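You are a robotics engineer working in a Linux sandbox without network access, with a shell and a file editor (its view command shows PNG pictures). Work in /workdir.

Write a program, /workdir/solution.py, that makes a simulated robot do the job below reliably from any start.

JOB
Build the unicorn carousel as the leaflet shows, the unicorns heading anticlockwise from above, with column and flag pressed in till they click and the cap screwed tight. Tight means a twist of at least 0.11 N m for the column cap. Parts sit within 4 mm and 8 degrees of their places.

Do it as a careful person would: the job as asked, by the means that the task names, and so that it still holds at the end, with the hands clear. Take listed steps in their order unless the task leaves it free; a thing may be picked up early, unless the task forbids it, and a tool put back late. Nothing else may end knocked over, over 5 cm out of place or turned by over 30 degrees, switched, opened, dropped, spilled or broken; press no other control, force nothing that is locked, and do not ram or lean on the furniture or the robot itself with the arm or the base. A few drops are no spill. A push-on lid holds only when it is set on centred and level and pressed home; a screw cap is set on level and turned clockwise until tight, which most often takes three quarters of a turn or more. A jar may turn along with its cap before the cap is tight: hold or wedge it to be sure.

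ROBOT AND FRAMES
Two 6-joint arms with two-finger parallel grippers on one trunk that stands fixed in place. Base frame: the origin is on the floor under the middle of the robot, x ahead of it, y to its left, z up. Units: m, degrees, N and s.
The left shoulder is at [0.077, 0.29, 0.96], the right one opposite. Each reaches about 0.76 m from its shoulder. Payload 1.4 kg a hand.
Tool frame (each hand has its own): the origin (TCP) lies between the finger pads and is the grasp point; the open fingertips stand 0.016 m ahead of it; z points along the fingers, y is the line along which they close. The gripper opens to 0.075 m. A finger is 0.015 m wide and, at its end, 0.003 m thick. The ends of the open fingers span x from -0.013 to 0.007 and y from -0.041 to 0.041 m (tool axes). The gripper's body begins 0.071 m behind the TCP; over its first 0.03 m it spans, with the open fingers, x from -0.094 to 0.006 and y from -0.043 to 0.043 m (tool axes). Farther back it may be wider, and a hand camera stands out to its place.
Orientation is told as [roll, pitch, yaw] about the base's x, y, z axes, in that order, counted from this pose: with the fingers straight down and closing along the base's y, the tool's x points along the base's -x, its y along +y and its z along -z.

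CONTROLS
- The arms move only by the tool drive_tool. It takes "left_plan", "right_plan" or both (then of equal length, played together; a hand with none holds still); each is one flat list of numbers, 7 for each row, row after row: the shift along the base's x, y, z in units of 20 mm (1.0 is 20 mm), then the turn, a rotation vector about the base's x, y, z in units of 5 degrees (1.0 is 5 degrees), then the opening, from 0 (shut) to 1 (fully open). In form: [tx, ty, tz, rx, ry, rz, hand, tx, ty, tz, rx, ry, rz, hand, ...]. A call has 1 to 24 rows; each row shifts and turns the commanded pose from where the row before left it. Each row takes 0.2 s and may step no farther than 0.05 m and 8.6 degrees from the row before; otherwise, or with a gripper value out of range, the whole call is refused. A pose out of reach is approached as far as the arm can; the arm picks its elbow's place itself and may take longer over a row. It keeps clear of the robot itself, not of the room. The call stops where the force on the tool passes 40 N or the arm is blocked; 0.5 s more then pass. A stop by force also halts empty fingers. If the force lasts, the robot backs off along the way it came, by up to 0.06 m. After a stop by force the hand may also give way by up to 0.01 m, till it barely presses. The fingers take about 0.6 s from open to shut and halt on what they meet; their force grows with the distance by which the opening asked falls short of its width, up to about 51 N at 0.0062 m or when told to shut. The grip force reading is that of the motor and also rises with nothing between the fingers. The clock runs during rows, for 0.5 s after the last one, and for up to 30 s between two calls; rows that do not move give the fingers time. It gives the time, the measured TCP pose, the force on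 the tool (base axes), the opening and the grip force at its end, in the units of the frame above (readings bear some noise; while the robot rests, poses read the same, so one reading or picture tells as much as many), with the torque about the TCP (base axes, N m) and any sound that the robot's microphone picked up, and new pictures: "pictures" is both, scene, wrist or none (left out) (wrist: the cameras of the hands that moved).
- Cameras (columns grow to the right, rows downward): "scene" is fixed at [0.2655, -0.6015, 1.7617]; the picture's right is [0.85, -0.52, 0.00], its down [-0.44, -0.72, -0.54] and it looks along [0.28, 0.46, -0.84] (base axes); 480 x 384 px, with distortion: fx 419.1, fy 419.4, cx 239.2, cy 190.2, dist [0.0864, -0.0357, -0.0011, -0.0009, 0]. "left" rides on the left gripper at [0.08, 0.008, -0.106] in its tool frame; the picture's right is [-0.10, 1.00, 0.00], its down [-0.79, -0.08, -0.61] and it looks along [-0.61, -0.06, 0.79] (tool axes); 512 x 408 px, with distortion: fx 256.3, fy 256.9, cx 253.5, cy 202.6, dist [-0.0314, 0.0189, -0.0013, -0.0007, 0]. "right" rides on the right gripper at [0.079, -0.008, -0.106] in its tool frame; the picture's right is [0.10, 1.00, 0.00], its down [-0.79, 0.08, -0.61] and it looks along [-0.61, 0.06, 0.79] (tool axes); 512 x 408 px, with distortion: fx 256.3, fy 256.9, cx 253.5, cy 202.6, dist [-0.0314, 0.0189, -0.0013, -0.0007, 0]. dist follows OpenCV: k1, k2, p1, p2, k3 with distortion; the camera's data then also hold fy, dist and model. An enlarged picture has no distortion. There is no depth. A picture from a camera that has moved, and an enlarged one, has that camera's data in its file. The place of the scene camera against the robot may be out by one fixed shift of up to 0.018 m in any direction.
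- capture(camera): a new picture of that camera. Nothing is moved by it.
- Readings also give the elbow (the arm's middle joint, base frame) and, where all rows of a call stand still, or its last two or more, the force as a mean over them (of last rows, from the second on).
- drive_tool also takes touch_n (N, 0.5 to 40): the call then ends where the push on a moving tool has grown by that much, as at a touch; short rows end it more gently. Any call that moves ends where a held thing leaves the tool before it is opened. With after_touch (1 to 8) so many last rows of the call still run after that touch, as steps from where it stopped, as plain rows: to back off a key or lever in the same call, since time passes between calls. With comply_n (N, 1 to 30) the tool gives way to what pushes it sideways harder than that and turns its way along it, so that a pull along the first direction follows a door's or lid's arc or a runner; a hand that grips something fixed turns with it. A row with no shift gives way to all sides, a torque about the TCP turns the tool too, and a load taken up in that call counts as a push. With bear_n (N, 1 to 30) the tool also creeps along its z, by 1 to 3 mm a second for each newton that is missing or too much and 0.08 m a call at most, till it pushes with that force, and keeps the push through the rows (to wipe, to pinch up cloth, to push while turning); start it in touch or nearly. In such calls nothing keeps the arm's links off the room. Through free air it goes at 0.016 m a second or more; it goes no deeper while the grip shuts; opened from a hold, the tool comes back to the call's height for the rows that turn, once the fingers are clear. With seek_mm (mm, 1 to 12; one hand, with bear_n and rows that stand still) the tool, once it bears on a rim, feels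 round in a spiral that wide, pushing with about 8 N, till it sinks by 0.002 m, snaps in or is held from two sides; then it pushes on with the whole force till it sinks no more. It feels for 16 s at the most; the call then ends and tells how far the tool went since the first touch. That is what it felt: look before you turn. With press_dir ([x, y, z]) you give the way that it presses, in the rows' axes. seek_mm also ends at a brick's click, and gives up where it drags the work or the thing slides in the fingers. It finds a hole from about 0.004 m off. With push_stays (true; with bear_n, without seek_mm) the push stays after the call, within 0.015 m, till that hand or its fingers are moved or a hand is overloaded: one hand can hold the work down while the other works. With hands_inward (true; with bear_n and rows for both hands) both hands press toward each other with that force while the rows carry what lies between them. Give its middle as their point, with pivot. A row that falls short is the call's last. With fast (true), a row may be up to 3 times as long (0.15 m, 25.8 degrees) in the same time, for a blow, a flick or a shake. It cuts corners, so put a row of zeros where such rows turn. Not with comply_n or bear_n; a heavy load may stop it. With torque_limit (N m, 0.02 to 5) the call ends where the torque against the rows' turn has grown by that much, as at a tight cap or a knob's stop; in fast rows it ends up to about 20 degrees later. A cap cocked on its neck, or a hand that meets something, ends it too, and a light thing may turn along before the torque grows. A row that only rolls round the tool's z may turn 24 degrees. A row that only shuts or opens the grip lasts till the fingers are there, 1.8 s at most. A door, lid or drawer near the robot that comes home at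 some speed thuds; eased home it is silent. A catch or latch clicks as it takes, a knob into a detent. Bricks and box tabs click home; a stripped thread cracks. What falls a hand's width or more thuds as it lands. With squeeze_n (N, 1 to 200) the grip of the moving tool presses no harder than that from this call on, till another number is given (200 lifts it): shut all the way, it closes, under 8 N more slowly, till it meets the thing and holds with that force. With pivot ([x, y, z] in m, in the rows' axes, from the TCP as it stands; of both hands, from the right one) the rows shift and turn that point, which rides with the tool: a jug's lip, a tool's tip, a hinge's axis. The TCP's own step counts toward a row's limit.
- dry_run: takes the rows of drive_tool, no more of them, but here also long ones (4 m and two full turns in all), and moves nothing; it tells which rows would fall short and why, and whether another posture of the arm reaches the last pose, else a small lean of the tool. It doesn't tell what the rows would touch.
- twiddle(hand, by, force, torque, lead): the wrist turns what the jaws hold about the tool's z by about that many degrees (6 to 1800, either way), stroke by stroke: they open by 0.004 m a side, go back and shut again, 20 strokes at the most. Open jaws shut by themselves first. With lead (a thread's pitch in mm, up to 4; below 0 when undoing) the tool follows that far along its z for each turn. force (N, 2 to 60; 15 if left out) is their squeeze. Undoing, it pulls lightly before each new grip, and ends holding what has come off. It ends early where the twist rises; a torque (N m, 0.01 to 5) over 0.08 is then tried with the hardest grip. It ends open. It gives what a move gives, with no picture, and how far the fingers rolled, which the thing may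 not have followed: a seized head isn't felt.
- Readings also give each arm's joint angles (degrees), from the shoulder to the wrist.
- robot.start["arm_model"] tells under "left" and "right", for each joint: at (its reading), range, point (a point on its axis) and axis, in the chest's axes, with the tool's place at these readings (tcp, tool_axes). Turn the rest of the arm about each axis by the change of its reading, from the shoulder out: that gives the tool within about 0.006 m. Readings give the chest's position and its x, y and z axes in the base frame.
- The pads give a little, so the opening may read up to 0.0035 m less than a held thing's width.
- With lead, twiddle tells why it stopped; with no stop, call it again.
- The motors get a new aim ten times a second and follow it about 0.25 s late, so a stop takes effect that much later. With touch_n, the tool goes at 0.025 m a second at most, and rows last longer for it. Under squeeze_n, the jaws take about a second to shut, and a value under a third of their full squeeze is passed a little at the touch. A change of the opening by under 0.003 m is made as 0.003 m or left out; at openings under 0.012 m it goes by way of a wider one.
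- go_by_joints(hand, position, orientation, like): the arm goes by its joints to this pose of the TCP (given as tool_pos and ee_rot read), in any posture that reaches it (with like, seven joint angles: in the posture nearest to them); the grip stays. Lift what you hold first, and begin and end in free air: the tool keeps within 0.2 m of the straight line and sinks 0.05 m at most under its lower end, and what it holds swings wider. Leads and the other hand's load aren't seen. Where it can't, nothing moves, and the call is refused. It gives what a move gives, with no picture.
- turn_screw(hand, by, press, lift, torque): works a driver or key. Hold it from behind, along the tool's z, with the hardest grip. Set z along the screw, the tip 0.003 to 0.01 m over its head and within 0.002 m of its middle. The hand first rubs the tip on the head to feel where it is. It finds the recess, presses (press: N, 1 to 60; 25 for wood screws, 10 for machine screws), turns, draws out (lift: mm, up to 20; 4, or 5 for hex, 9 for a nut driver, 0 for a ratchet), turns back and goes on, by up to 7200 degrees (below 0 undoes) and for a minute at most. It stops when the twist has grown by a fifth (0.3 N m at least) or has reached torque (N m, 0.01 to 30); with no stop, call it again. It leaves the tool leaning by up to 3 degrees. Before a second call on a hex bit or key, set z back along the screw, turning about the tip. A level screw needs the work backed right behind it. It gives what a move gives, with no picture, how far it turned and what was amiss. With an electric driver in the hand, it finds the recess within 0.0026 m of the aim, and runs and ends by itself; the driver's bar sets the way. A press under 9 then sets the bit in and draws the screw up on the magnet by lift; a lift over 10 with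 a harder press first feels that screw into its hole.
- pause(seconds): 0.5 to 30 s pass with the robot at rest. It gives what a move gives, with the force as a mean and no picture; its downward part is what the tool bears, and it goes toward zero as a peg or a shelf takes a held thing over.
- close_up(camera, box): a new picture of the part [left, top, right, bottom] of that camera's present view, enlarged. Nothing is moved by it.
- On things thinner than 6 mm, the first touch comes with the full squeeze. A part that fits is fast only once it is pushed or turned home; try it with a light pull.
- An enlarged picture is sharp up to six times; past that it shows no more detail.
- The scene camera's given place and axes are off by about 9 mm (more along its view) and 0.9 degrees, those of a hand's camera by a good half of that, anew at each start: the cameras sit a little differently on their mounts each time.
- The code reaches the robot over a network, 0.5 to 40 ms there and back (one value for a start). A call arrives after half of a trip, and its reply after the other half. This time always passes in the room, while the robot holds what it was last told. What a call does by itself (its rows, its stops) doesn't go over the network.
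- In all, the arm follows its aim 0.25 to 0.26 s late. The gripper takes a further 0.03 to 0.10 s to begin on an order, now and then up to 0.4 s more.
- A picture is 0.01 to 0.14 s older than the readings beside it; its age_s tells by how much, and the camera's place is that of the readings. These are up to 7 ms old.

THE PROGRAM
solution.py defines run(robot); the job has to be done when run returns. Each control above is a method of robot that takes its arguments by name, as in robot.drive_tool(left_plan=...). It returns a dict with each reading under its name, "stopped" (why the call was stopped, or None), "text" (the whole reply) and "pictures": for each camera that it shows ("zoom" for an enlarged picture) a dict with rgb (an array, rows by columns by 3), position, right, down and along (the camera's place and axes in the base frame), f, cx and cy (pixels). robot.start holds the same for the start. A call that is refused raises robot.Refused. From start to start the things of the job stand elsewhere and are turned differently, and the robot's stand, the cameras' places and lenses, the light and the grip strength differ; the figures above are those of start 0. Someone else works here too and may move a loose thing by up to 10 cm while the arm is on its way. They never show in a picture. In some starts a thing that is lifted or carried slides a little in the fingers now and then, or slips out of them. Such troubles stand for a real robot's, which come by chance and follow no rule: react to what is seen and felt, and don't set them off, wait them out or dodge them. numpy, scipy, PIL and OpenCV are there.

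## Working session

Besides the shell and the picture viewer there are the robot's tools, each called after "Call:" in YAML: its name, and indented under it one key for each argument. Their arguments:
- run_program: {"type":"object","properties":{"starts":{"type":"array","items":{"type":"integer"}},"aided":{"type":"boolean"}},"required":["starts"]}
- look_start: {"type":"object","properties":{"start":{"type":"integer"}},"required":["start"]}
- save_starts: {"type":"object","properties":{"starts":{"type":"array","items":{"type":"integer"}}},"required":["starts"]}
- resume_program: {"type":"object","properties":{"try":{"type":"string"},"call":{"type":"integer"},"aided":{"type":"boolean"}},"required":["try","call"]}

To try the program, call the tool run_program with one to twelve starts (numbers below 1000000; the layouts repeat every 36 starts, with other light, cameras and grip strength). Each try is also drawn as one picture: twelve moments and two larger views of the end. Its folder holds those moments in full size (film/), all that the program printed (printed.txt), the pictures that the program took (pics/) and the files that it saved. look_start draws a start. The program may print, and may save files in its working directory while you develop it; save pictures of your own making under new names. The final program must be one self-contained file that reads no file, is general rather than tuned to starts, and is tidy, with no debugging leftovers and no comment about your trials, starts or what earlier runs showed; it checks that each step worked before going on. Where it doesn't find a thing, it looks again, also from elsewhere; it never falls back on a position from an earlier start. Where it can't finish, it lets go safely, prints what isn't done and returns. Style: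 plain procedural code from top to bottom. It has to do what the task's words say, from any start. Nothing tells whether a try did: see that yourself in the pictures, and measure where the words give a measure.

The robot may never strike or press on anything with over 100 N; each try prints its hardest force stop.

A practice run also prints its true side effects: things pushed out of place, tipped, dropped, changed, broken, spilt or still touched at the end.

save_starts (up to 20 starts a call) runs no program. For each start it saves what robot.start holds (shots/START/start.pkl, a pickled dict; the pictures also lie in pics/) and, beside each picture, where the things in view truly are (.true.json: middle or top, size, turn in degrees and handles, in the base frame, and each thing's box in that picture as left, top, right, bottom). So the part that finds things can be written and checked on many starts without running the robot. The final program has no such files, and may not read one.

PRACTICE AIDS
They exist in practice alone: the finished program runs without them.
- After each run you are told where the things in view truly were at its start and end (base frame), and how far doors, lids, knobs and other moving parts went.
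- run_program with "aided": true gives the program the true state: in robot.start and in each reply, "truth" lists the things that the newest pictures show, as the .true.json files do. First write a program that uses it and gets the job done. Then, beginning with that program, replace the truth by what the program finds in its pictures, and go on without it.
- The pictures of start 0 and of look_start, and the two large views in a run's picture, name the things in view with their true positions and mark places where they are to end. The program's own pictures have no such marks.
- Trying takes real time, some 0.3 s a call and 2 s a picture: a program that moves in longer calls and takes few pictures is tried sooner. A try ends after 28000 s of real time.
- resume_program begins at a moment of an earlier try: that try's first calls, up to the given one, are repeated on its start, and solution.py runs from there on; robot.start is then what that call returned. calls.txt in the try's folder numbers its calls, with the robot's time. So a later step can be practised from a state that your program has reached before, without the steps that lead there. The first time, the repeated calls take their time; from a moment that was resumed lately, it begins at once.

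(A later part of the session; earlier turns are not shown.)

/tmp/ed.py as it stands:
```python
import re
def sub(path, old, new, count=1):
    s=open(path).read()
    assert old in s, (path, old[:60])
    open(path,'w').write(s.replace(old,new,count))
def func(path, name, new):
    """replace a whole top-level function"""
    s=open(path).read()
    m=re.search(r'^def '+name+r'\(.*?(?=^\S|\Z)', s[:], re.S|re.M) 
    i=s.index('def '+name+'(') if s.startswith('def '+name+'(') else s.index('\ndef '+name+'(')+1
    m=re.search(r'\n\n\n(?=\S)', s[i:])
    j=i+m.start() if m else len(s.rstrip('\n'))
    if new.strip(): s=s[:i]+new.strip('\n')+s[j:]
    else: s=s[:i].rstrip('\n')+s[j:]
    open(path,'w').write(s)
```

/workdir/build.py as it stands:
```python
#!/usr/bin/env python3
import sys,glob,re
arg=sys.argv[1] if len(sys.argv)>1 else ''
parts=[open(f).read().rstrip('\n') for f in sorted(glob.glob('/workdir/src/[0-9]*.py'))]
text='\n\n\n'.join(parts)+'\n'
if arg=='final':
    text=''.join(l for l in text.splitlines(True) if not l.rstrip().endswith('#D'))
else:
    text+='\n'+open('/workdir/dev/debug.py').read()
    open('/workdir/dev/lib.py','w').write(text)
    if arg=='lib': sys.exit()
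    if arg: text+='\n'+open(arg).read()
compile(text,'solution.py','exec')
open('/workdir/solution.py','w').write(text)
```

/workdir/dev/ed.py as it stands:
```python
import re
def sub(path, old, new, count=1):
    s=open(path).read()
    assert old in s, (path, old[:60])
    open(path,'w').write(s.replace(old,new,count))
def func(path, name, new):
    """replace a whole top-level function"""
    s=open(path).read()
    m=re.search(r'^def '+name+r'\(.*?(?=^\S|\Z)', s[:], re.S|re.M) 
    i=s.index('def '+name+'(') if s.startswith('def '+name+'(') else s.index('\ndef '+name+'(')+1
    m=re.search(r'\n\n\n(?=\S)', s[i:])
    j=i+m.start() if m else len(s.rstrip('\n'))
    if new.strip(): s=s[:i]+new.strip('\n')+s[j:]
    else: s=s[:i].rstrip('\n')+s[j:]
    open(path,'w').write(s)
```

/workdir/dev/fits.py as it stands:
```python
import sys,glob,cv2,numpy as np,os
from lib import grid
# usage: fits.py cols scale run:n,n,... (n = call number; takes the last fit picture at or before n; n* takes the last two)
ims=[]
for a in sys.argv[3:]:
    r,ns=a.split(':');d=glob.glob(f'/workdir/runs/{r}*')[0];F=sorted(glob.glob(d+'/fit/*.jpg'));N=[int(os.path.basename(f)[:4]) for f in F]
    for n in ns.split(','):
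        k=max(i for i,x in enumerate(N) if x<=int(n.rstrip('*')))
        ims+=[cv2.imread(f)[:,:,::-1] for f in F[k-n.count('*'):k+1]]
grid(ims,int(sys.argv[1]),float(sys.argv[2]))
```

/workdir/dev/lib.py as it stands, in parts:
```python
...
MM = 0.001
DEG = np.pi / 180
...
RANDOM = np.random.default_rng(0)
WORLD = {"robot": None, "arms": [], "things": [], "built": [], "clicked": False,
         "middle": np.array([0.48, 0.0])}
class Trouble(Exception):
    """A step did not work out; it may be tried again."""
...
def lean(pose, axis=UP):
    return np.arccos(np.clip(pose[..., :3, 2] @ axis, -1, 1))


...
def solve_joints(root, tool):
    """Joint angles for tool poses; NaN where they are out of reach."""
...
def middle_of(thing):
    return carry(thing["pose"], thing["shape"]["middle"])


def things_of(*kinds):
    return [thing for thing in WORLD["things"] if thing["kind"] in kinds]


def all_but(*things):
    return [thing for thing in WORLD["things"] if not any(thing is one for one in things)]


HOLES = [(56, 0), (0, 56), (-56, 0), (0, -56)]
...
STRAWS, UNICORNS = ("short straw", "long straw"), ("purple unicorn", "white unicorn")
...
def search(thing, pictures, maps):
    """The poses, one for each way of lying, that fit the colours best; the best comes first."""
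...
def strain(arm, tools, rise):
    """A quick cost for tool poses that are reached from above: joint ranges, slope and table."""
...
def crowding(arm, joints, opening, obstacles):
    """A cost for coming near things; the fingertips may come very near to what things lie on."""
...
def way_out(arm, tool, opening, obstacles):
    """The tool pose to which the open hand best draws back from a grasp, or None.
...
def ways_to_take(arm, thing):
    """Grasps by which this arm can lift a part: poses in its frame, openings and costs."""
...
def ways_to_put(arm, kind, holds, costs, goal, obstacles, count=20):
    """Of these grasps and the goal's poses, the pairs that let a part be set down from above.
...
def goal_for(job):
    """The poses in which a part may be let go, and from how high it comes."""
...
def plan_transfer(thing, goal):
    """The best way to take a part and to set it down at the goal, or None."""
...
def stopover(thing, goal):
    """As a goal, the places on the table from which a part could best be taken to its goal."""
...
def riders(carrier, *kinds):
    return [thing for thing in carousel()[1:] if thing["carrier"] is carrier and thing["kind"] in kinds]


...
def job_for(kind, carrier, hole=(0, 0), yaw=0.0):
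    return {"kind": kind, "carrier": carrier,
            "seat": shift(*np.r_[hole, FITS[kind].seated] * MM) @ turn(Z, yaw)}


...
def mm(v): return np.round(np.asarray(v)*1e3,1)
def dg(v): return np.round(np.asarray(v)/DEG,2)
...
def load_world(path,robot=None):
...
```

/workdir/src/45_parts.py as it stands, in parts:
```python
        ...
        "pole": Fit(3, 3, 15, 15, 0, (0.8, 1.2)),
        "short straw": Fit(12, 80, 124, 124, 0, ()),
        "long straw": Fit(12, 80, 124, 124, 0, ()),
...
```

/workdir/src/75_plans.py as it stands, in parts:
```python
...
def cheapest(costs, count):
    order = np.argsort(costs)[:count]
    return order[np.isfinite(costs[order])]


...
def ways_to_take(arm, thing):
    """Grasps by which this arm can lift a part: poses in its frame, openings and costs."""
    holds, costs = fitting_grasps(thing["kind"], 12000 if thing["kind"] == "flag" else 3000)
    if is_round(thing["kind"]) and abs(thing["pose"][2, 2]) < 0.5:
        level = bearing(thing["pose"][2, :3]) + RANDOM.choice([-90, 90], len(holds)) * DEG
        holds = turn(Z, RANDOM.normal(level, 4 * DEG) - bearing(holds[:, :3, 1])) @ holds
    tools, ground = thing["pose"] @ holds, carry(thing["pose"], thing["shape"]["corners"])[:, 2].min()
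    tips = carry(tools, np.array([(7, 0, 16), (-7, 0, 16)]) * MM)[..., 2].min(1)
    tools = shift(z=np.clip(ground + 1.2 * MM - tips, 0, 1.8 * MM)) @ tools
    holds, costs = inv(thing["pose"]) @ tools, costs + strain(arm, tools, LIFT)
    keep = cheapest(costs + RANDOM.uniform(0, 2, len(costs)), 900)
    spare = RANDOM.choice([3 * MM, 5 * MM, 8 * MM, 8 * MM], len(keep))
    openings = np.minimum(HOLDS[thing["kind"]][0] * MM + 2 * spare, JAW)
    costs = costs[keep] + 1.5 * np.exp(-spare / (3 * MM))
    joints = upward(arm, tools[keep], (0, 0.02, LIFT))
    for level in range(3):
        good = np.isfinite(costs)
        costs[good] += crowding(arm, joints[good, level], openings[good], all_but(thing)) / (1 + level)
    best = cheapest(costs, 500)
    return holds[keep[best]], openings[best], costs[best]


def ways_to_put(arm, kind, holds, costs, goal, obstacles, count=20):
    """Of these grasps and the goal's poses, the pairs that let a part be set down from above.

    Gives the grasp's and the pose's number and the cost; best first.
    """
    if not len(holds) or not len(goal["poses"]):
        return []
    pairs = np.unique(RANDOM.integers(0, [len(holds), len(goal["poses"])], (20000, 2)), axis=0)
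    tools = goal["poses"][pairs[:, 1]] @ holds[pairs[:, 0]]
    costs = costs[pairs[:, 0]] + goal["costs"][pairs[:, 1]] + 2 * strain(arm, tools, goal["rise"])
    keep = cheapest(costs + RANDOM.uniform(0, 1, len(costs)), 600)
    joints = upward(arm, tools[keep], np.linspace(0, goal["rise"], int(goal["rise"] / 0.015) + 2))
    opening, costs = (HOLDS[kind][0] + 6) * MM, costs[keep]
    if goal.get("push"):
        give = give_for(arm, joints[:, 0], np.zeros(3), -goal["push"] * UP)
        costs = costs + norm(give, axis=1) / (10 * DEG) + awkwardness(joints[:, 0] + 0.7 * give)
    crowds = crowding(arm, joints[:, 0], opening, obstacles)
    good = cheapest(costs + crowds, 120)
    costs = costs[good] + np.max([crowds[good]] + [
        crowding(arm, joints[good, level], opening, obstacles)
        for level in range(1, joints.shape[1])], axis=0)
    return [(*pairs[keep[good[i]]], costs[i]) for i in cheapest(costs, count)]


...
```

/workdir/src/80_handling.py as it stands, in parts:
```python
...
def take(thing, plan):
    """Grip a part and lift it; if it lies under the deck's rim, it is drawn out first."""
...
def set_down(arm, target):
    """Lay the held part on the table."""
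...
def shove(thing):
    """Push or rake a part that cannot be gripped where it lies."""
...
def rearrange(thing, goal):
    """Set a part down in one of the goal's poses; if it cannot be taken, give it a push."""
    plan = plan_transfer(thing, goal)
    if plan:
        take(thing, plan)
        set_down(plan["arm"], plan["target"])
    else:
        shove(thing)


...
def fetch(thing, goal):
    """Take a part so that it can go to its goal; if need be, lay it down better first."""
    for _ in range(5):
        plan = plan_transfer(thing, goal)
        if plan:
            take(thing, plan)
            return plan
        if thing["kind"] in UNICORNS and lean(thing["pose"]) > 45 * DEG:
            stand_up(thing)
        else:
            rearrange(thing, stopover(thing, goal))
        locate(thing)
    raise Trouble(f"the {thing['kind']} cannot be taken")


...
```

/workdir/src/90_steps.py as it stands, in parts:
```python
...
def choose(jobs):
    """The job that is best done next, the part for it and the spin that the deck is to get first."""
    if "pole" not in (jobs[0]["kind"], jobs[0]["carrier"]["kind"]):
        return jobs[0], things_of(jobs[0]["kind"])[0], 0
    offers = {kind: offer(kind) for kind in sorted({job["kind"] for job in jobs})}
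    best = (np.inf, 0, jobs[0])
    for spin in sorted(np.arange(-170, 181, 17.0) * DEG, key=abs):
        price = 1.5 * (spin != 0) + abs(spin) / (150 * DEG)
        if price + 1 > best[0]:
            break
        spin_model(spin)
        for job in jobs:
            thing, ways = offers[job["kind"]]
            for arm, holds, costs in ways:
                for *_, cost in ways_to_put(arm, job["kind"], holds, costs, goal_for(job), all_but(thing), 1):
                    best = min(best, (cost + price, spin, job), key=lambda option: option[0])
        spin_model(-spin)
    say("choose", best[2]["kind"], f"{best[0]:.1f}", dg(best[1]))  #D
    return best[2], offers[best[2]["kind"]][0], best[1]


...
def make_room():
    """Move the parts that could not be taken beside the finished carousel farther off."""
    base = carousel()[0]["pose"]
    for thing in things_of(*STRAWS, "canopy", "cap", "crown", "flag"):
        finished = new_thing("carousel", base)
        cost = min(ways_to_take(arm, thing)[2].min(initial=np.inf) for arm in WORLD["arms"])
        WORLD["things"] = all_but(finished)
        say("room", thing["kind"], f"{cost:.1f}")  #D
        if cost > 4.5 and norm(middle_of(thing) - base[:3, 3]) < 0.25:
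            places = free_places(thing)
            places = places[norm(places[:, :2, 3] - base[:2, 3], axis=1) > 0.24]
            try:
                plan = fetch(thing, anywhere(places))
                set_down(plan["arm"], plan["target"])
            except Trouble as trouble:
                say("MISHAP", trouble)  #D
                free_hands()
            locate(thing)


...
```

```bash
cd /workdir && cat > dev/o22.py <<'EOF'
from lib import *
from lib import _DBG
import lib
lib.say=print
load_world('/workdir/runs/068_start17/w06.pkl')
for t in WORLD['things']: print(t['kind'],t['placed'],mm(middle_of(t)),dg(lean(t['pose'])))
thing=[t for t in things_of('pole') if not t['placed']][0]
deck=things_of('deck')[0]
jobs=[job_for("pole", deck, hole, 90 * DEG * (k + 1)) for k, hole in enumerate(HOLES) if not any(norm(p['seat'][:2,3]-np.array(hole)*MM)<MM for p in riders(deck,'pole'))]
for rep in range(3):
  for arm in WORLD['arms']:
    h,o,c=ways_to_take(arm,thing)
    opts=ways_to_put(arm,'pole',h,c,goal_for(jobs[0]),all_but(thing))
    print(arm['side'],len(h),c[:3],len(opts),[round(x[2],1) for x in opts[:3]],[way_out(arm,thing['pose']@h[i],o[i],WORLD['things']) is not None for i,_,_ in opts[:8]])
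  print(plan_transfer(thing,goal_for(jobs[0])) is not None)
EOF
./py o22.py
```

```text
stand False [-12.5   0.  487.5] 0.0
walls False [417.2 -29.2 840. ] 0.0
base False [475.1 -51.7 763.1] 0.24
leaflet False [732.9 -71.4 875.9] 30.06
deck True [475.  -51.8 787. ] 0.13
canopy False [466.9 401.8 777.1] 0.2
column True [475.3 -52.  869.6] 0.25
unicorn board False [428.2 271.7 754.1] 0.12
pole board False [ 443.8 -374.8  752.2] 0.31
purple unicorn False [330.2 225.6 777.5] 0.12
white unicorn False [332.2 275.5 777.4] 0.12
purple unicorn False [334.2 325.5 777.4] 0.12
white unicorn False [336.1 375.5 777.3] 0.12
pole False [ 378.3 -446.   809.2] 0.31
pole True [468.    3.8 836.4] 0.13
pole True [ 483.5 -108.   836.6] 1.45
pole True [420.1 -59.  836.6] 0.53
disc True [475.1 -51.7 766.8] 0.24
cap False [433.4  80.3 751.6] 0.28
crown False [521.9  62.  752.5] 0.14
flag False [413.7 276.1 753.7] 96.91
long straw False [ 335.  -129.8  760. ] 0.33
short straw False [ 323.3 -301.7  758.2] 0.34
long straw False [ 414.6 -289.6  768.5] 0.21
short straw False [ 311.4 -491.7  758.2] 0.44
left 0 [] 0 [] []
right 500 [0.18 0.18 0.18] 0 [] []
False
left 0 [] 0 [] []
right 500 [0.17 0.18 0.18] 0 [] []
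plan pole right 2.4
True
left 0 [] 0 [] []
right 500 [0.17 0.17 0.18] 1 [np.float64(1.1)] [True]
False
```

```bash
cd /workdir && cat > dev/o23.py <<'EOF'
from lib import *
from lib import _DBG
import lib,time
lib.say=print
load_world('/workdir/runs/068_start17/w06.pkl')
thing=[t for t in things_of('pole') if not t['placed']][0]
deck=things_of('deck')[0]
jobs=[job_for("pole", deck, hole, 90 * DEG * (k + 1)) for k, hole in enumerate(HOLES) if not any(norm(p['seat'][:2,3]-np.array(hole)*MM)<MM for p in riders(deck,'pole'))]
arm=WORLD['arms'][1];goal=goal_for(jobs[0])
holds,o,c=ways_to_take(arm,thing)
pairs = np.unique(RANDOM.integers(0, [len(holds), len(goal["poses"])], (20000, 2)), axis=0)
tools = goal["poses"][pairs[:, 1]] @ holds[pairs[:, 0]]
t=time.time()
costs=c[pairs[:,0]]+2*strain(arm,tools,goal['rise']);print(time.time()-t)
ok=np.flatnonzero(np.isfinite(costs));print(len(ok),np.quantile(costs[ok],[.02,.1,.3,.6]))
J=solve_joints(arm['root'],tools[ok]);t=time.time()
cr=crowding(arm,J,.012,all_but(thing));print(time.time()-t)
tot=costs[ok]+cr;g=np.isfinite(tot);print(g.sum(),np.sort(tot[g])[:20], np.sort(costs[ok][g])[:20])
for k in range(3): print(plan_transfer(thing,stopover(thing,goal)) is not None)
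EOF
./py o23.py
```

```text
0.019178152084350586
2670 [0.27 0.37 0.68 1.71]
0.43671679496765137
197 [1.18 1.21 1.26 1.27 1.3  1.32 1.35 1.36 1.38 1.48 1.51 1.59 1.67 1.69 1.7  1.78 1.79 1.79 1.8  1.81] [1.03 1.1  1.15 1.16 1.18 1.18 1.19 1.2  1.2  1.23 1.23 1.24 1.25 1.27 1.27 1.29 1.32 1.33 1.36 1.41]
False
False
False
```

```bash
cd /workdir && cat > /tmp/e5.py <<'EOF'
import sys; sys.path.insert(0,'dev')
from ed import *
sub('src/75_plans.py','''    keep = cheapest(costs + RANDOM.uniform(0, 1, len(costs)), 600)
''','''    keep = np.union1d(*[cheapest(costs - RANDOM.exponential(chance, len(costs)), 400)
                        for chance in (0.3, 1.5)])
''')
sub('src/75_plans.py','''    best = cheapest(costs, 500)
''','''    best = cheapest(costs - RANDOM.exponential(0.5, len(costs)), 500)
''')
sub('src/90_steps.py','''                for *_, cost in ways_to_put(arm, job["kind"], holds, costs, goal_for(job), all_but(thing), 1):
''','''                found = ways_to_put(arm, job["kind"], holds, costs, goal_for(job), all_but(thing))
                for *_, cost in found[2:3]:               # a rare way might not be found again
''')
sub('src/80_handling.py','''        set_down(plan["arm"], plan["target"])
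    else:
        shove(thing)
''','''        set_down(plan["arm"], plan["target"])
    elif thing["kind"] in ("pole", *UNICORNS) and lean(thing["pose"]) < 45 * DEG:
        raise Trouble(f"the {thing['kind']} cannot be taken from its board")
    else:
        shove(thing)
''')
sub('src/80_handling.py','''    for _ in range(5):
        plan = plan_transfer(thing, goal)
''','''    for _ in range(5):
        plan = plan_transfer(thing, goal) or plan_transfer(thing, goal)
''')
sub('src/80_handling.py','''    plan = plan_transfer(thing, goal)
    if plan:
        take(thing, plan)
        set_down''','''    plan = plan_transfer(thing, goal) or plan_transfer(thing, goal)
    if plan:
        take(thing, plan)
        set_down''')
EOF
python3 /tmp/e5.py; ./build.py lib; ./py o22.py | tail -12; ./py o23.py | tail -3;  ./lg 068_start17 'axle|gap|poles |settled' 170 860 905 | cut -c1-150; ./lg 068_start12 'axle|gap|poles |settled|aim' 150 415 470
```

```text
left 0 [] 0 [] []
right 500 [0.21 0.23 0.37] 18 [np.float64(1.5), np.float64(1.6), np.float64(1.7)] [True, True, True, True, True, True, True, True]
plan pole right 1.3
True
left 0 [] 0 [] []
right 500 [0.65 0.7  0.21] 20 [np.float64(1.1), np.float64(1.2), np.float64(1.3)] [True, True, True, True, True, True, True, True]
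plan pole right 1.2
True
left 0 [] 0 [] []
right 500 [0.2  0.19 0.19] 12 [np.float64(1.2), np.float64(1.2), np.float64(1.9)] [True, True, True, True, True, True, True, True]
plan pole right 1.0
True
False
False
False
[867|1794] recognise purple unicorn share 0.68 colours 0.77 [351.1  43.8 769.8] lean 0.2 moved 2.0
[867|1794] plan purple unicorn right 0.7
[872|1814] take purple unicorn right share 0.74 colours 0.95 [-2.1 -0.8  0.1][ 0.55  0.2  -0.17]
[876|1823]   squashed 8.9
[878|1826]   width 10.4 2.8 [-3.8 -0.6 -1.2][1.18 0.56 1.68]
[881|1837] watch seen 0.92 0.97 across 0.81 [-184.7  104.4  133.4]
[881|1837] right [ 20.41  23.33  95.45  41.72 -49.53 -63.11]
[883|1837]   spin found 3 [210. 209. 188.  35.]
[883|1837] look purple unicorn [0.69 0.73] [ 64 121] [-1.4  5.8 -0.2][-0.73  1.16 -0.04]
[883|1837] aim 0 [  0.3  -5.2 -21.2][ 0.53 -2.14  0.19]
[889|1847]   spin found 2 [208. 203. 181.  79.]
[889|1847] look purple unicorn [0.65 0.61] [ 66 122] [0.  0.1 0.1][0.24 0.03 0.05]
[889|1847] aim 1 [0.8 0.1 0.7][ 0.39 -0.27 -1.56]
[890|1850] plunge -3.4 [ 0.    0.83 -0.06 -0.28  0.    0.  ] [-4.5   0.3  -0.7   0.02  0.    0.03]
[892|1850]   spin found -2 [203. 199. 182.  76.]
[892|1850] look purple unicorn [0.59 0.68] [ 66 121] [0.2 0.  0.2][ 0.31 -0.55  0.35]
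[892|1850] engage [-0.58 -0.51 -2.99] aimed [-0.7  0.3] landed [-0.1  0.7]
[893|1853] lower 0.0 14.0 [ 8.9  7.  13.9][ 2.2  -2.11  0.48] [ 1.5   0.8   6.7  -0.01  0.05  0.  ]
[895|1853] look purple unicorn [0.55 0.78] [ 51 120] [ 0.5  0.5 -0.1][-0.03 -0.68  1.33]
[895|1853] thread [-6.47 17.24 16.35]
[896|1856] EVENT right ['stopped in row 6 (right hand): the held thing left the tool; the commanded pose is now the measured one']
[896|1856] MISHAP the right arm was stopped
[903|1872]   spin found 2 [245. 241. 227.  -3.]
[903|1872] look purple unicorn [0.48 0.45] [ 97 108] [ 1.  -0.5 -0.2][-0.58 -2.37  4.15]
[903|1872] ON share 0.45 colours 0.81 of 0.74 [ 1.  -0.5 -0.2][-0.58 -2.37  4.15]
[903|1872] saved w14
[903|1872] choose purple unicorn 5.8 85.0
[903|1872] PUT purple unicorn real 1366
[415|830] look pole [0.94 0.94] [98 86] [0.4 0.2 1.4][-0.09 -0.49 -0.7 ]
[415|830] ON share 0.89 colours 0.95 of 0.95 [0.4 0.2 1.4][-0.09 -0.49 -0.7 ]
[415|830] saved w07
[415|830] saved s06
[415|830] choose short straw 1.2 0.0
[415|830] PUT short straw real 543
[415|830] plan short straw right 1.0
[419|843] take short straw right share 0.75 colours 0.94 [1.5 0.5 0. ][ 0.09 -0.3   0.01]
[422|850]   width 10.3 14.2 [1.4 0.8 0.5][ 0.12 -0.01  0.17]
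[425|860] watch seen 0.92 0.97 across 0.99 [  3.4 260.6 149.7]
[425|860] right [57.91 28.56 86.25 35.88 36.1  46.1 ]
[427|860] look short straw [0.85 1.  ] [33 12] [-2.4 -0.3 -1.4][-0.62  5.18 -0.04]
[431|866] look short straw [0.88 1.  ] [34 11] [-0.1  0.1  0.1][-0.21  0.47  0.  ]
[432|869] plunge -1.7 [ 0.    0.43  0.   -0.    0.    0.  ] [-0.5  -1.3   1.   -0.07  0.04  0.06]
[434|869] look short straw [0.94 1.  ] [32 12] [ 0.1  0.4 -0.1][-0.21  1.32 -0.  ]
[435|871] plunge -4.4 [ 0.    0.38  0.   -0.01  0.07  0.02] [-1.6  -1.5   2.2  -0.02  0.05  0.07]
[437|871] look short straw [0.84 1.  ] [32 12] [-0.2  0.1  0.1][ 0.31  0.67 -0.02]
[438|876] lower 0.0 25.5 [12.3  8.5 25.3][ 2.85 -4.27 -0.98] [ 0.7   0.9   7.6  -0.08  0.08  0.  ]
[440|876] look short straw [0.88 0.58] [26 12] [0.7 0.2 0.4][0.44 0.51 0.06]
[440|876] thread [11.03 19.54 27.12]
[444|882] look short straw [0.88 0.4 ] [32 15] [-0.2 -0.1 -0.2][-0.09  0.26 -0.02]
[444|882] thread [-6.37 -3.23 25.23]
[448|887] look short straw [0.92 0.33] [24 12] [0.  0.3 0.3][-0.02  0.38 -0.  ]
[448|887] thread [-0.17 -0.65 24.37]
[449|889] EVENT right ['heard: thud']
[452|891] look short straw [0.   0.88] [ 0 34] [-0.6 -0.3 -0.4][ 0.68  0.   -0.02]
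[452|891] ON share 0.68 colours 0.47 of 0.39 [-0.6 -0.3 -0.4][ 0.68  0.   -0.02]
[452|891] saved w08
[452|891] choose short straw 2.0 0.0
[452|891] PUT short straw real 607
[452|891] plan short straw right 1.6
[456|905] take short straw right share 0.21 colours 0.00 [2.2 0.8 0.5][ 5.29  0.75 -0.08]
[456|905] MISHAP the short straw is not where it was
[468|941] recognise short straw share 0.70 colours 0.43 [ 281.  -475.8  743.7] lean 0.7 moved 93.9
[468|941] choose short straw 2.0 0.0
[468|941] plan short straw right 1.5
```

```bash
cd /workdir && for d in runs/06[0-8]_*; do grep -B3 -E "\] thread " $d/log.txt | grep -E "lower" | awk -v d=$d '{print $4}' | tr '\n' ' '; echo " $d"; done | grep -E "^[-0-9]"; ./py fits.py 2 1 '068_start12:436,437,439,440' 
```

```text
(no output)
```

View /tmp/a.png

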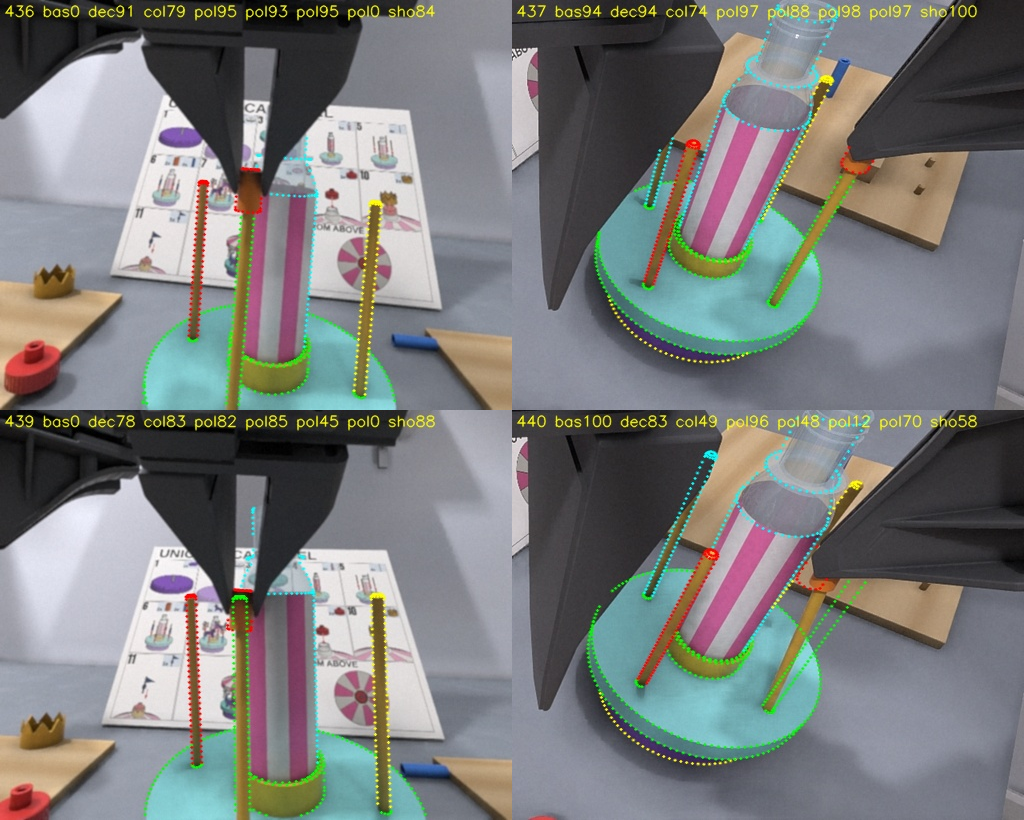

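```bash
cd /workdir && cat > dev/o24.py <<'EOF'
import glob,re
for d in sorted(glob.glob('/workdir/runs/06[0-8]_*')):
    try: L=open(d+'/log.txt').read().splitlines()
    except: continue
    kind=None;out=[];w=None
    for l in L:
        m=re.search(r'PUT (.*) real',l)
        if m: kind=m.group(1)
        m=re.search(r'  width (\S+) (\S+)',l)
        if m: w=m.groups()
        m=re.search(r'lower 0.0 (\S+) ',l)
        if m and kind and ('straw' in kind or 'unicorn' in kind): out.append(f"{kind[0]}:{m.group(1)}({w[0]},{w[1]})")
    if out: print(d[-11:],*out)
EOF
python3 dev/o24.py; sed -n 1,183p src/30_motion.py
```

```text
/063_start1 s:-0.7(10.6,11.3) s:2.3(10.6,11.3) l:2.5(10.3,30.4) l:-1.4(10.3,23.7) s:-4.8(9.9,27.2) s:2.3(9.9,27.2) p:5.7(11.8,13.8) p:-1.6(11.8,13.8) p:-0.0(11.8,13.8) w:0.3(11.8,14.5) w:2.1(11.8,14.3) p:1.7(11.8,12.0)
/063_start5 s:-0.8(10.9,10.3) l:0.5(10.5,22.9) l:-1.4(10.9,22.2) s:-1.8(10.5,22.3) w:2.2(11.5,20.8) p:-3.8(11.5,14.0) w:0.3(11.5,20.3) p:2.5(11.8,14.0)
/063_start6 l:0.5(10.9,24.6) s:0.0(10.2,21.9) l:3.3(10.9,22.2) s:0.7(10.9,7.1) w:4.5(8.6,9.0) w:6.6(8.6,9.0) w:3.6(8.6,9.0) w:4.2(8.3,10.9) w:4.9(8.3,10.9) w:5.7(8.3,10.9) w:6.5(8.3,10.9) w:7.5(8.3,10.9)
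/064_start6 s:27.3(10.6,24.8) l:-2.0(10.6,23.1) l:-4.4(10.6,23.3) s:4.4(10.6,5.7) s:3.7(10.6,5.7)
/064_start9 l:-0.6(10.5,21.8) l:0.5(10.9,23.7) s:-1.1(11.2,6.8) s:2.2(11.2,6.8) s:29.4(9.8,24.4)
/065_start4 l:2.7(10.1,9.7) l:2.2(10.6,11.9) s:-2.5(10.8,9.9) s:24.9(10.2,26.1) w:-0.6(11.8,1.7) p:-1.6(11.8,14.9) w:-2.0(11.8,14.2) p:-3.4(11.3,26.4)
/065_start7 s:0.1(10.5,18.7) s:-2.6(10.1,26.2) s:-0.0(10.1,26.2) l:0.2(10.1,27.3) l:7.6(10.1,21.7) p:7.2(9.7,4.1) p:-1.8(12.1,2.0) w:0.8(11.3,13.9) w:-0.1(11.7,12.5) p:-0.2(11.3,24.1)
/065_start8 l:0.8(10.5,25.7) l:0.7(10.9,12.6) s:-3.1(9.9,25.9) s:2.2(10.9,23.7) w:-0.2(11.6,1.7) p:2.6(11.6,14.4) w:-3.1(11.2,25.2) p:-2.9(11.6,14.5)
067_start10 l:-1.1(10.4,23.9) s:0.3(10.7,14.0) s:22.1(10.4,24.0) l:-3.0(10.6,22.9) w:-0.2(12.6,0.0) w:5.7(11.7,11.2) w:5.2(11.7,11.2) w:-2.1(8.3,11.7) p:-2.8(11.7,14.6) p:-4.4(11.7,14.3)
067_start12 l:-1.0(10.1,10.4) l:-4.1(11.0,13.6)
067_start13 l:-2.3(10.9,22.6) l:5.4(10.9,20.2) s:-1.3(10.4,12.6) s:19.9(10.9,21.0) w:-1.8(13.3,1.8) w:-2.6(8.6,9.9) p:0.8(11.2,23.7) p:-5.5(11.4,23.6) p:2.4(11.4,23.6) w:3.3(11.7,11.3)
068_start12 s:25.5(10.3,14.2) s:22.9(10.8,10.8) l:1.8(10.6,7.5) l:3.3(10.6,7.5) l:-0.6(10.8,9.7) w:-3.2(11.7,14.5) p:-0.8(11.7,13.3) w:1.6(11.2,25.8) p:1.8(11.7,14.9)
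068_start13 s:-0.5(11.2,11.7) l:-2.6(10.7,10.5) s:-0.2(10.9,9.4) l:4.4(9.9,24.8) l:4.3(9.9,24.8) p:1.5(11.7,13.5) w:-0.0(11.2,24.0) w:-1.8(11.2,25.3) p:-1.5(11.7,12.2)
068_start16 l:-0.1(10.2,25.9) s:1.8(10.5,26.7) l:1.7(10.2,27.7) s:18.9(10.2,29.5) p:1.8(11.6,22.2) w:3.2(11.6,26.5) w:5.9(11.6,26.5) w:0.3(11.6,14.5) p:-0.3(11.6,13.2)
068_start17 l:0.4(10.8,8.0) s:3.8(10.6,5.9) l:2.0(10.6,25.5) s:2.0(10.2,27.6) w:0.7(11.8,11.2) w:4.9(11.6,13.2) p:14.0(10.4,2.8) p:-8.1(11.6,13.9)
# --------------------------------------------------------------------------------------- motion

def take_readings(reply):
    for arm in WORLD["arms"]:
        joints = read_joints(arm, reply)
        arm["slack"] = np.clip(arm["slack"] + (joints - arm["read"]) / arm["play"], -1, 1)
        arm["read"] = joints
        arm["width"] = reply[arm["side"] + "_grip_width"]
        arm["wrench"] = np.r_[reply[arm["side"] + "_force"], reply[arm["side"] + "_moment"]]
        if arm["held"]:
            arm["held"].update(pose=tool_now(arm) @ arm["grip"], squash=squash_in(arm))
    for sound in re.findall(r"\b(snap|pop)\b", reply.get("text", "")):
        WORLD["clicked"] = sound == "snap"
    WORLD["reply"] = reply  #D


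def squash_in(arm):
    """How the jaws press a thin-walled part out of shape, in its own frame."""
    thing = arm["held"]
    narrow = (arm["width"] / MM + 0.8) / HOLDS[thing["kind"]][0] if thing["kind"] in THIN else 1
    narrow = np.clip(narrow, 0.7, 1)
    frame = standing(thing["shape"]["middle"], arm["grip"][1, :3], UP + 0.01)
    return frame @ np.diag([narrow ** -0.28, narrow ** -0.28, narrow, 1]) @ inv(frame)


def drive(arm, commands, **options):
    """Send joint commands, a row or more for each, and give the wrist time to come to rest."""
    if np.isnan(commands).any():
        raise Trouble(f"a place is out of the {arm['side']} arm's reach")
    joints = [arm["command"]]
    for command in np.clip([*commands, commands[-1], commands[-1]], LOWEST - RESERVE, HIGHEST + RESERVE):
        step = difference(*tool_pose(arm["stand"], np.array([command, joints[-1]])))
        count = int(max(norm(step[:3]) / 0.04, norm(step[3:]) / (7 * DEG),
                        abs(command - joints[-1]).max() / (9 * DEG))) + 1
        joints.extend(np.linspace(joints[-1], command, count + 1)[1:])
    poses = tool_pose(arm["stand"], np.array(joints))
    steps = difference(poses[1:], poses[:-1]) / np.repeat([0.02, 5 * DEG], 3)
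    rows = np.c_[steps, np.full(len(steps), arm["opening"] / JAW)]
    for first in range(0, len(rows), 24):
        plan = rows[first:first + 24]
        reply = WORLD["robot"].drive_tool(**{arm["side"] + "_plan": plan.ravel().tolist()},
                                          **options)
        arm["command"] = joints[first + len(plan)]
        take_readings(reply)
        trace(arm, plan, reply)  #D
        if reply["stopped"]:
            for one in WORLD["arms"]:
                one["command"] = one["read"].copy()
            raise Stopped(f"the {arm['side']} arm was stopped")
        if "out of reach" in reply["text"]:
            command_anew(arm, reply)
            raise Trouble(f"the {arm['side']} arm fell short")


def command_anew(arm, reply):
    """Make the commanded pose, which is not known after a row that fell short, the measured one."""
    arm["command"] = arm["read"].copy()
    try:
        take_readings(WORLD["robot"].go_by_joints(
            hand=arm["side"], position=reply[arm["side"] + "_tool_pos"],
            orientation=reply[arm["side"] + "_ee_rot"], like=reply[arm["side"] + "_joint angles"]))
    except WORLD["robot"].Refused:
        say("go_by_joints refused")  #D
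        pass


def lag_for(arm, way):
    """How far the command has to lead joints that move this way (+1 or -1), or rest (0)."""
    return arm["lag"].mean(0) + way * (arm["lag"][1] - arm["lag"][0]) / 2


def give_for(arm, joints, point, force, torque=(0, 0, 0)):
    """How far the command has to lead the joints to put a force on a point of the tool."""
    frames = link_frames(arm["root"], joints)
    torques = np.r_[force, torque] @ jacobian(frames, carry(frames[..., 6, :, :], point))
    return torques * (1 / STIFFNESS + arm["sag"])


def load_for(arm, joints):
    weight = WEIGHTS.get(arm["held"]["kind"], 0) if arm["held"] else 0
    return give_for(arm, joints, np.zeros(3), weight * UP) if weight else 0


def command_for(arm, joints, way):
    return joints - bent(arm, joints) + arm["play"] * way + lag_for(arm, way) + load_for(arm, joints)


def learn_lag(arm, way):
    """Update the lags of the joints that have just come to rest after moving this way."""
    lag = arm["command"] - arm["read"] - load_for(arm, posture(arm))
    error = np.clip(lag - lag_for(arm, way), -DEG, DEG) * abs(way)
    _DBG.setdefault("lags", []).append((arm["side"], arm["read"], way, lag, bool(arm["held"])))  #D
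    arm["lag"] += error * np.array([0.35 - 0.15 * way, 0.35 + 0.15 * way])


def ways_along(path):
    """Which way each joint has last moved, at each of a path's postures after the first."""
    anchor, ways = path[0], [np.zeros(6)]
    for joints in path[1:]:
        moving = abs(joints - anchor) > 0.2 * DEG
        ways.append(np.where(moving, np.sign(joints - anchor), ways[-1]))
        anchor = np.where(moving, joints, anchor)
    return ways[1:]


def follow(arm, path, pace=0.035, learn=True):
    """Move through the postures of a path, gently at both ends; pace is the longest row."""
    path = np.vstack([posture(arm), path])
    if np.isnan(path).any():
        raise Trouble(f"a way is out of the {arm['side']} arm's reach")
    hops = difference(*[tool_pose(arm["root"], ends) for ends in (path[1:], path[:-1])])
    lengths = np.maximum(norm(hops[:, :3], axis=1), 0.3 * abs(np.diff(path, axis=0)).max(1))
    marks = np.r_[0, np.cumsum(lengths + 1e-9)]
    count = int(marks[-1] / pace) + 3
    speed = np.minimum(np.minimum(np.arange(count) + 0.8, np.arange(count)[::-1] + 0.4), 2)
    where = np.cumsum(speed) / speed.sum() * marks[-1]
    rows = np.stack([np.interp(where, marks, column) for column in path.T], 1)
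    ways = ways_along([path[0], *rows])
    drive(arm, [command_for(arm, row, way) for row, way in zip(rows, ways)])
    if learn:
        learn_lag(arm, ways[-1] * (ways[-1] * (path[-1] - rows[len(rows) // 2]) > 0.7 * DEG))


def line(arm, start, end):
    """The postures along a straight line between two tool poses."""
    step = difference(end, start)
    count = int(max(norm(step[:3]) / 0.01, norm(step[3:]) / (4 * DEG))) + 2
    poses = np.array([nudged(start, step * part) for part in np.linspace(0, 1, count)])
    joints = solve_joints(arm["root"], poses)
    if leeway(joints).min() < -3.5 * DEG:
        raise Trouble("a straight move is out of reach")
    return joints


def glide(arm, goal, pace=0.012, learn=True):
    follow(arm, line(arm, tool_now(arm), goal)[1:], pace, learn)


def gauge_for(shifts, turns, slant=(0, 0)):
    """A matrix that measures errors against tolerances in mm and degrees; up may be aslant."""
    tolerances = np.diag(np.r_[np.broadcast_to(shifts, 3) * MM, np.broadcast_to(turns, 3) * DEG])
    tolerances[:2, 2] = tolerances[2, 2] * np.asarray(slant)
    return inv(tolerances)


def settle(arm, goal, point, gauge, tries):
    """Bring a point that rides on the tool precisely to where the goal pose puts it.

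    Sticking joints cannot make small steps and stop with some scatter. So as few joints as
    will do are moved, each from a little way off, until the readings pass the gauge.
    """
    for _ in range(tries):
        joints = posture(arm)
        frames = link_frames(arm["root"], joints)
        here = frames[6] @ shift(*point)
        error = gauge @ difference(goal @ shift(*point), here)
        if abs(error).max() < 1:
            return
        effect = jacobian(frames, here[:3, 3])
        options = []
        for chosen in np.array(list(itertools.product((0, 1), repeat=6))[1:]):
            part = gauge @ effect * chosen
            change = np.linalg.solve(part.T @ part + np.eye(6) / (4 * DEG) ** 2, part.T @ error)
            cost = norm(error - part @ change) ** 2 + norm(part * SCATTER) ** 2
            options.append((cost, change, chosen))
        _, change, chosen = min(options, key=lambda option: option[0])
        short = abs(change) < 0.6 * DEG
        rising = short & (abs(effect[2]) > 0.1)
        way = np.where(rising, -np.sign(effect[2]), np.sign(change)) * chosen
        end = command_for(arm, joints + change, way)
        start = np.where(short, command_for(arm, joints + change - way * 0.7 * DEG, -way),
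                         command_for(arm, joints, way))
        start = np.where(chosen, start, end)
        drive(arm, [start] * (1 + short[chosen > 0].any())
              + [start + (end - start) * part for part in (0.45, 0.75, 0.92, 1)])
        if _DBG.get("settle"): say("    e", md(inv(gauge) @ error), "want", dg(change), "miss", dg(posture(arm) - joints - change), "lag", dg(arm["command"] - arm["read"]))  #D
        arm["slack"] = np.where(chosen, way, arm["slack"])
        learn_lag(arm, way)


def set_jaws(arm, opening, **options):
    arm["opening"] = float(np.clip(opening, 0, JAW))
    drive(arm, [arm["command"]], **options)
```

```bash
cd /workdir && sed -i 's/"short straw": Fit(12, 80, 124, 124, 0, ()),/"short straw": Fit(12, 111, 124, 124, 0, ()),/' src/45_parts.py && cat build.py && for f in src/*.py; do grep -nv '#D$' $f | awk -F: -v f=$f '{l=substr($0,index($0,":")+1); if (length(l)>100) print f":"$1":"l}'; done
```

```text
#!/usr/bin/env python3
import sys,glob,re
arg=sys.argv[1] if len(sys.argv)>1 else ''
parts=[open(f).read().rstrip('\n') for f in sorted(glob.glob('/workdir/src/[0-9]*.py'))]
text='\n\n\n'.join(parts)+'\n'
if arg=='final':
    text=''.join(l for l in text.splitlines(True) if not l.rstrip().endswith('#D'))
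else:
    text+='\n'+open('/workdir/dev/debug.py').read()
    open('/workdir/dev/lib.py','w').write(text)
    if arg=='lib': sys.exit()
    if arg: text+='\n'+open(arg).read()
compile(text,'solution.py','exec')
open('/workdir/solution.py','w').write(text)
src/30_motion.py:31:    for command in np.clip([*commands, commands[-1], commands[-1]], LOWEST - RESERVE, HIGHEST + RESERVE):
src/30_motion.py:85:    return joints - bent(arm, joints) + arm["play"] * way + lag_for(arm, way) + load_for(arm, joints)
src/45_parts.py:73:        lathe([(80, 0), (80, 17.7), (23.5, 44), (16.3, 45.8), (16.3, 56), (13.8, 56), (13.8, 40, 0)]),
src/45_parts.py:94:        rod(2.5, 0, 58), rod(6, 16, 30), box((2, -1, 38), (18, 1, 56)), box((18, -1, 43), (34, 1, 52)),
src/45_parts.py:118:    "walls": joined(box((-800, -900, -700), (700, -710, 900)), box((-800, 850, -700), (700, 950, 900)),
src/45_parts.py:121:    "unknown": joined(box((160, -900, 700), (1200, 900, 880)), box((680, -330, 700), (1200, 330, 1020))),
src/45_parts.py:127:         "pole": (6, 35, 122, 15), "short straw": (11.8, 0, 19.4, 10), "long straw": (11.8, 0, 40, 10),
src/45_parts.py:128:         "purple unicorn": (11.7, 14, 32, 10, (0, 180)), "white unicorn": (11.7, 14, 32, 10, (0, 180)),
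src/45_parts.py:129:         "fallen unicorn": (62, 12, 26, 10, (90, 270)), "canopy": (32.6, 46, 56, 1), "cap": (32.2, 0, 12, 6), "crown": (39.1, 0, 15, 4),
src/50_room.py:106:    """Small steps that lead from a posture in a tight spot out into the open, upward if in doubt."""
src/65_views.py:86:    arm.update(root=arm["stand"] @ twist(values[:6]), mount=arm["given mount"] @ twist(values[6:12]),
src/70_search.py:88:    spread = np.r_[[0.3 * shape["radius"]] * 2, 4 * MM, 0.7, [min(0.12, 0.004 / shape["radius"])] * 2]
src/70_search.py:151:        heights[(abs(carry(inv(board["pose"]), points)[..., :2]) < [0.139, 0.134]).all(-1)] += BOARD * MM
src/70_search.py:182:        seen = ~hidden_by_balls(picture["hands"], points, eye) & ~hidden_by_things(others, points, eye)
src/70_search.py:247:    return survey(WORLD["arms"], x + np.arange(-0.2, 0.32, 0.05), y + np.arange(-0.56, 0.55, 0.05), 7)
src/70_search.py:285:    """Something large enough to be fitted in the survey's pictures, with more of them if need be."""
src/75_plans.py:16:             @ shift(RANDOM.uniform(-3, 8, count) * MM, 0, RANDOM.triangular(-13, -13, 6, count) * MM))
src/75_plans.py:41:    costs[good] = awkwardness(upward(arm, tools[good], (0, rise))).max(1) + 4 * tools[good, 2, 1] ** 2
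src/75_plans.py:70:    free, shut = [gaps(arm_balls(arm, np.nan_to_num(joints), width), obstacles) for width in (opening, 0)]
src/75_plans.py:71:    good = np.cumprod((leeway(joints) > -2 * DEG) & (free > np.minimum(free[:, :1], 2 * MM) - MM), 1)
src/75_plans.py:122:    tools, ground = thing["pose"] @ holds, carry(thing["pose"], thing["shape"]["corners"])[:, 2].min()
src/75_plans.py:133:        costs[good] += crowding(arm, joints[good, level], openings[good], all_but(thing)) / (1 + level)
src/75_plans.py:169:    return {"poses": place @ turn(Z, yaws * DEG), "costs": 0 * yaws, "push": 20 * (job["kind"] in CLICKING),
src/75_plans.py:195:    low, high = np.array([boards[:, 0].mean() - 0.14, boards[:, 1].min() - 0.1]), boards.max(0) + 0.1
src/75_plans.py:227:    """Random ways of the fingertips that take a part to a freer or nearer place, and their costs."""
src/75_plans.py:236:    corners, spheres = carry(ends, shape["corners"]), moved_balls(shift(z=2 * MM) @ ends, shape["balls"])
src/75_plans.py:266:        over = sum(3 * MM * (gaps(moved_balls(shift(z=rise) @ tools[keep], fingers), [thing], 0) < MM)
src/80_handling.py:58:    tool, spheres = thing["pose"] @ plan["hold"], moved_balls(thing["pose"], thing["shape"]["balls"])
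src/80_handling.py:193:        standing_in = [pole for pole in riders(deck, "pole") if norm(pole["seat"][:2, 3] - hole) < MM]
src/80_handling.py:230:    return [thing for thing in carousel()[1:] if thing["carrier"] is carrier and thing["kind"] in kinds]
src/80_handling.py:249:    obstacles = WORLD["things"] + [one for joints in [*sweep, None] for one in arm_things(arm, joints)]
src/80_handling.py:250:    around = np.vstack([carry(one["pose"], one["shape"]["corners"]) for one in carousel() + [thing]])
src/80_handling.py:274:        near(one, *LOOSENESS.get(one["kind"], (0.25, 0.5)), one["seat"] @ one["lean"], one["carrier"])
src/80_handling.py:293:        fit(pictures[-1:], [(axle, doubt * MM)], carousel_beliefs(axle, home, max(doubt / 2 - 1, 3)))
src/80_handling.py:294:        fit(pictures, [(axle, 5 * MM * (doubt > 0))], carousel_beliefs(axle, home, max(doubt / 4 - 1, 1))
src/80_handling.py:347:        found.append((share + 0.5 * colour_share(pictures, thing) - (share < 0.5), share, thing["pose"]))
src/80_handling.py:403:    options = ways_to_put(arm, job["kind"], inv(arm["grip"])[None], np.zeros(1), goal, all_but(thing))
src/80_handling.py:489:        drive(arm, [np.where(way, command_for(arm, joints + way * angle * part, way), arm["command"])
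src/85_turning.py:45:    arm, (_, tools) = min([(arm, arcs(arm, neck, opening, WORLD["things"], angle)) for arm in WORLD["arms"]],
src/85_turning.py:154:    """Turn along a run of tool poses, pressing on a point, till the twist has come up or stays high.
src/87_headings.py:54:            if costs[i] < best[0] and way_out(arm, tools[good[i]], 0.0, WORLD["things"]) is not None:
src/90_steps.py:14:    thing = min(loose, key=lambda thing: thing.get("failures", 0) + norm(middle_of(thing) - middle_of(carousel()[0])))
src/90_steps.py:22:    """The job that is best done next, the part for it and the spin that the deck is to get first."""
src/90_steps.py:133:    points = carry(thing["pose"], thing["shape"]["corners"][::3]) if thing else centre + circle(0.06, 0, 8)
src/90_steps.py:135:    pictures = [snap(arm, centre, 0.15) for _ in tour(arm, postures, points, all_but(thing), 2, 0.42)]
src/90_steps.py:236:                pictures = [snap(one, *scene_for(thing, middle_of(thing))) for one in (arm, other(arm))]
src/99_run.py:31:    WORLD.update(robot=robot, arms=[new_arm("left", 1, robot.start), new_arm("right", -1, robot.start)])
src/99_run.py:40:            print(f"Stopped, because {trouble}. Not done:", ", ".join(name for name, *_ in STEPS[number:]))
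```

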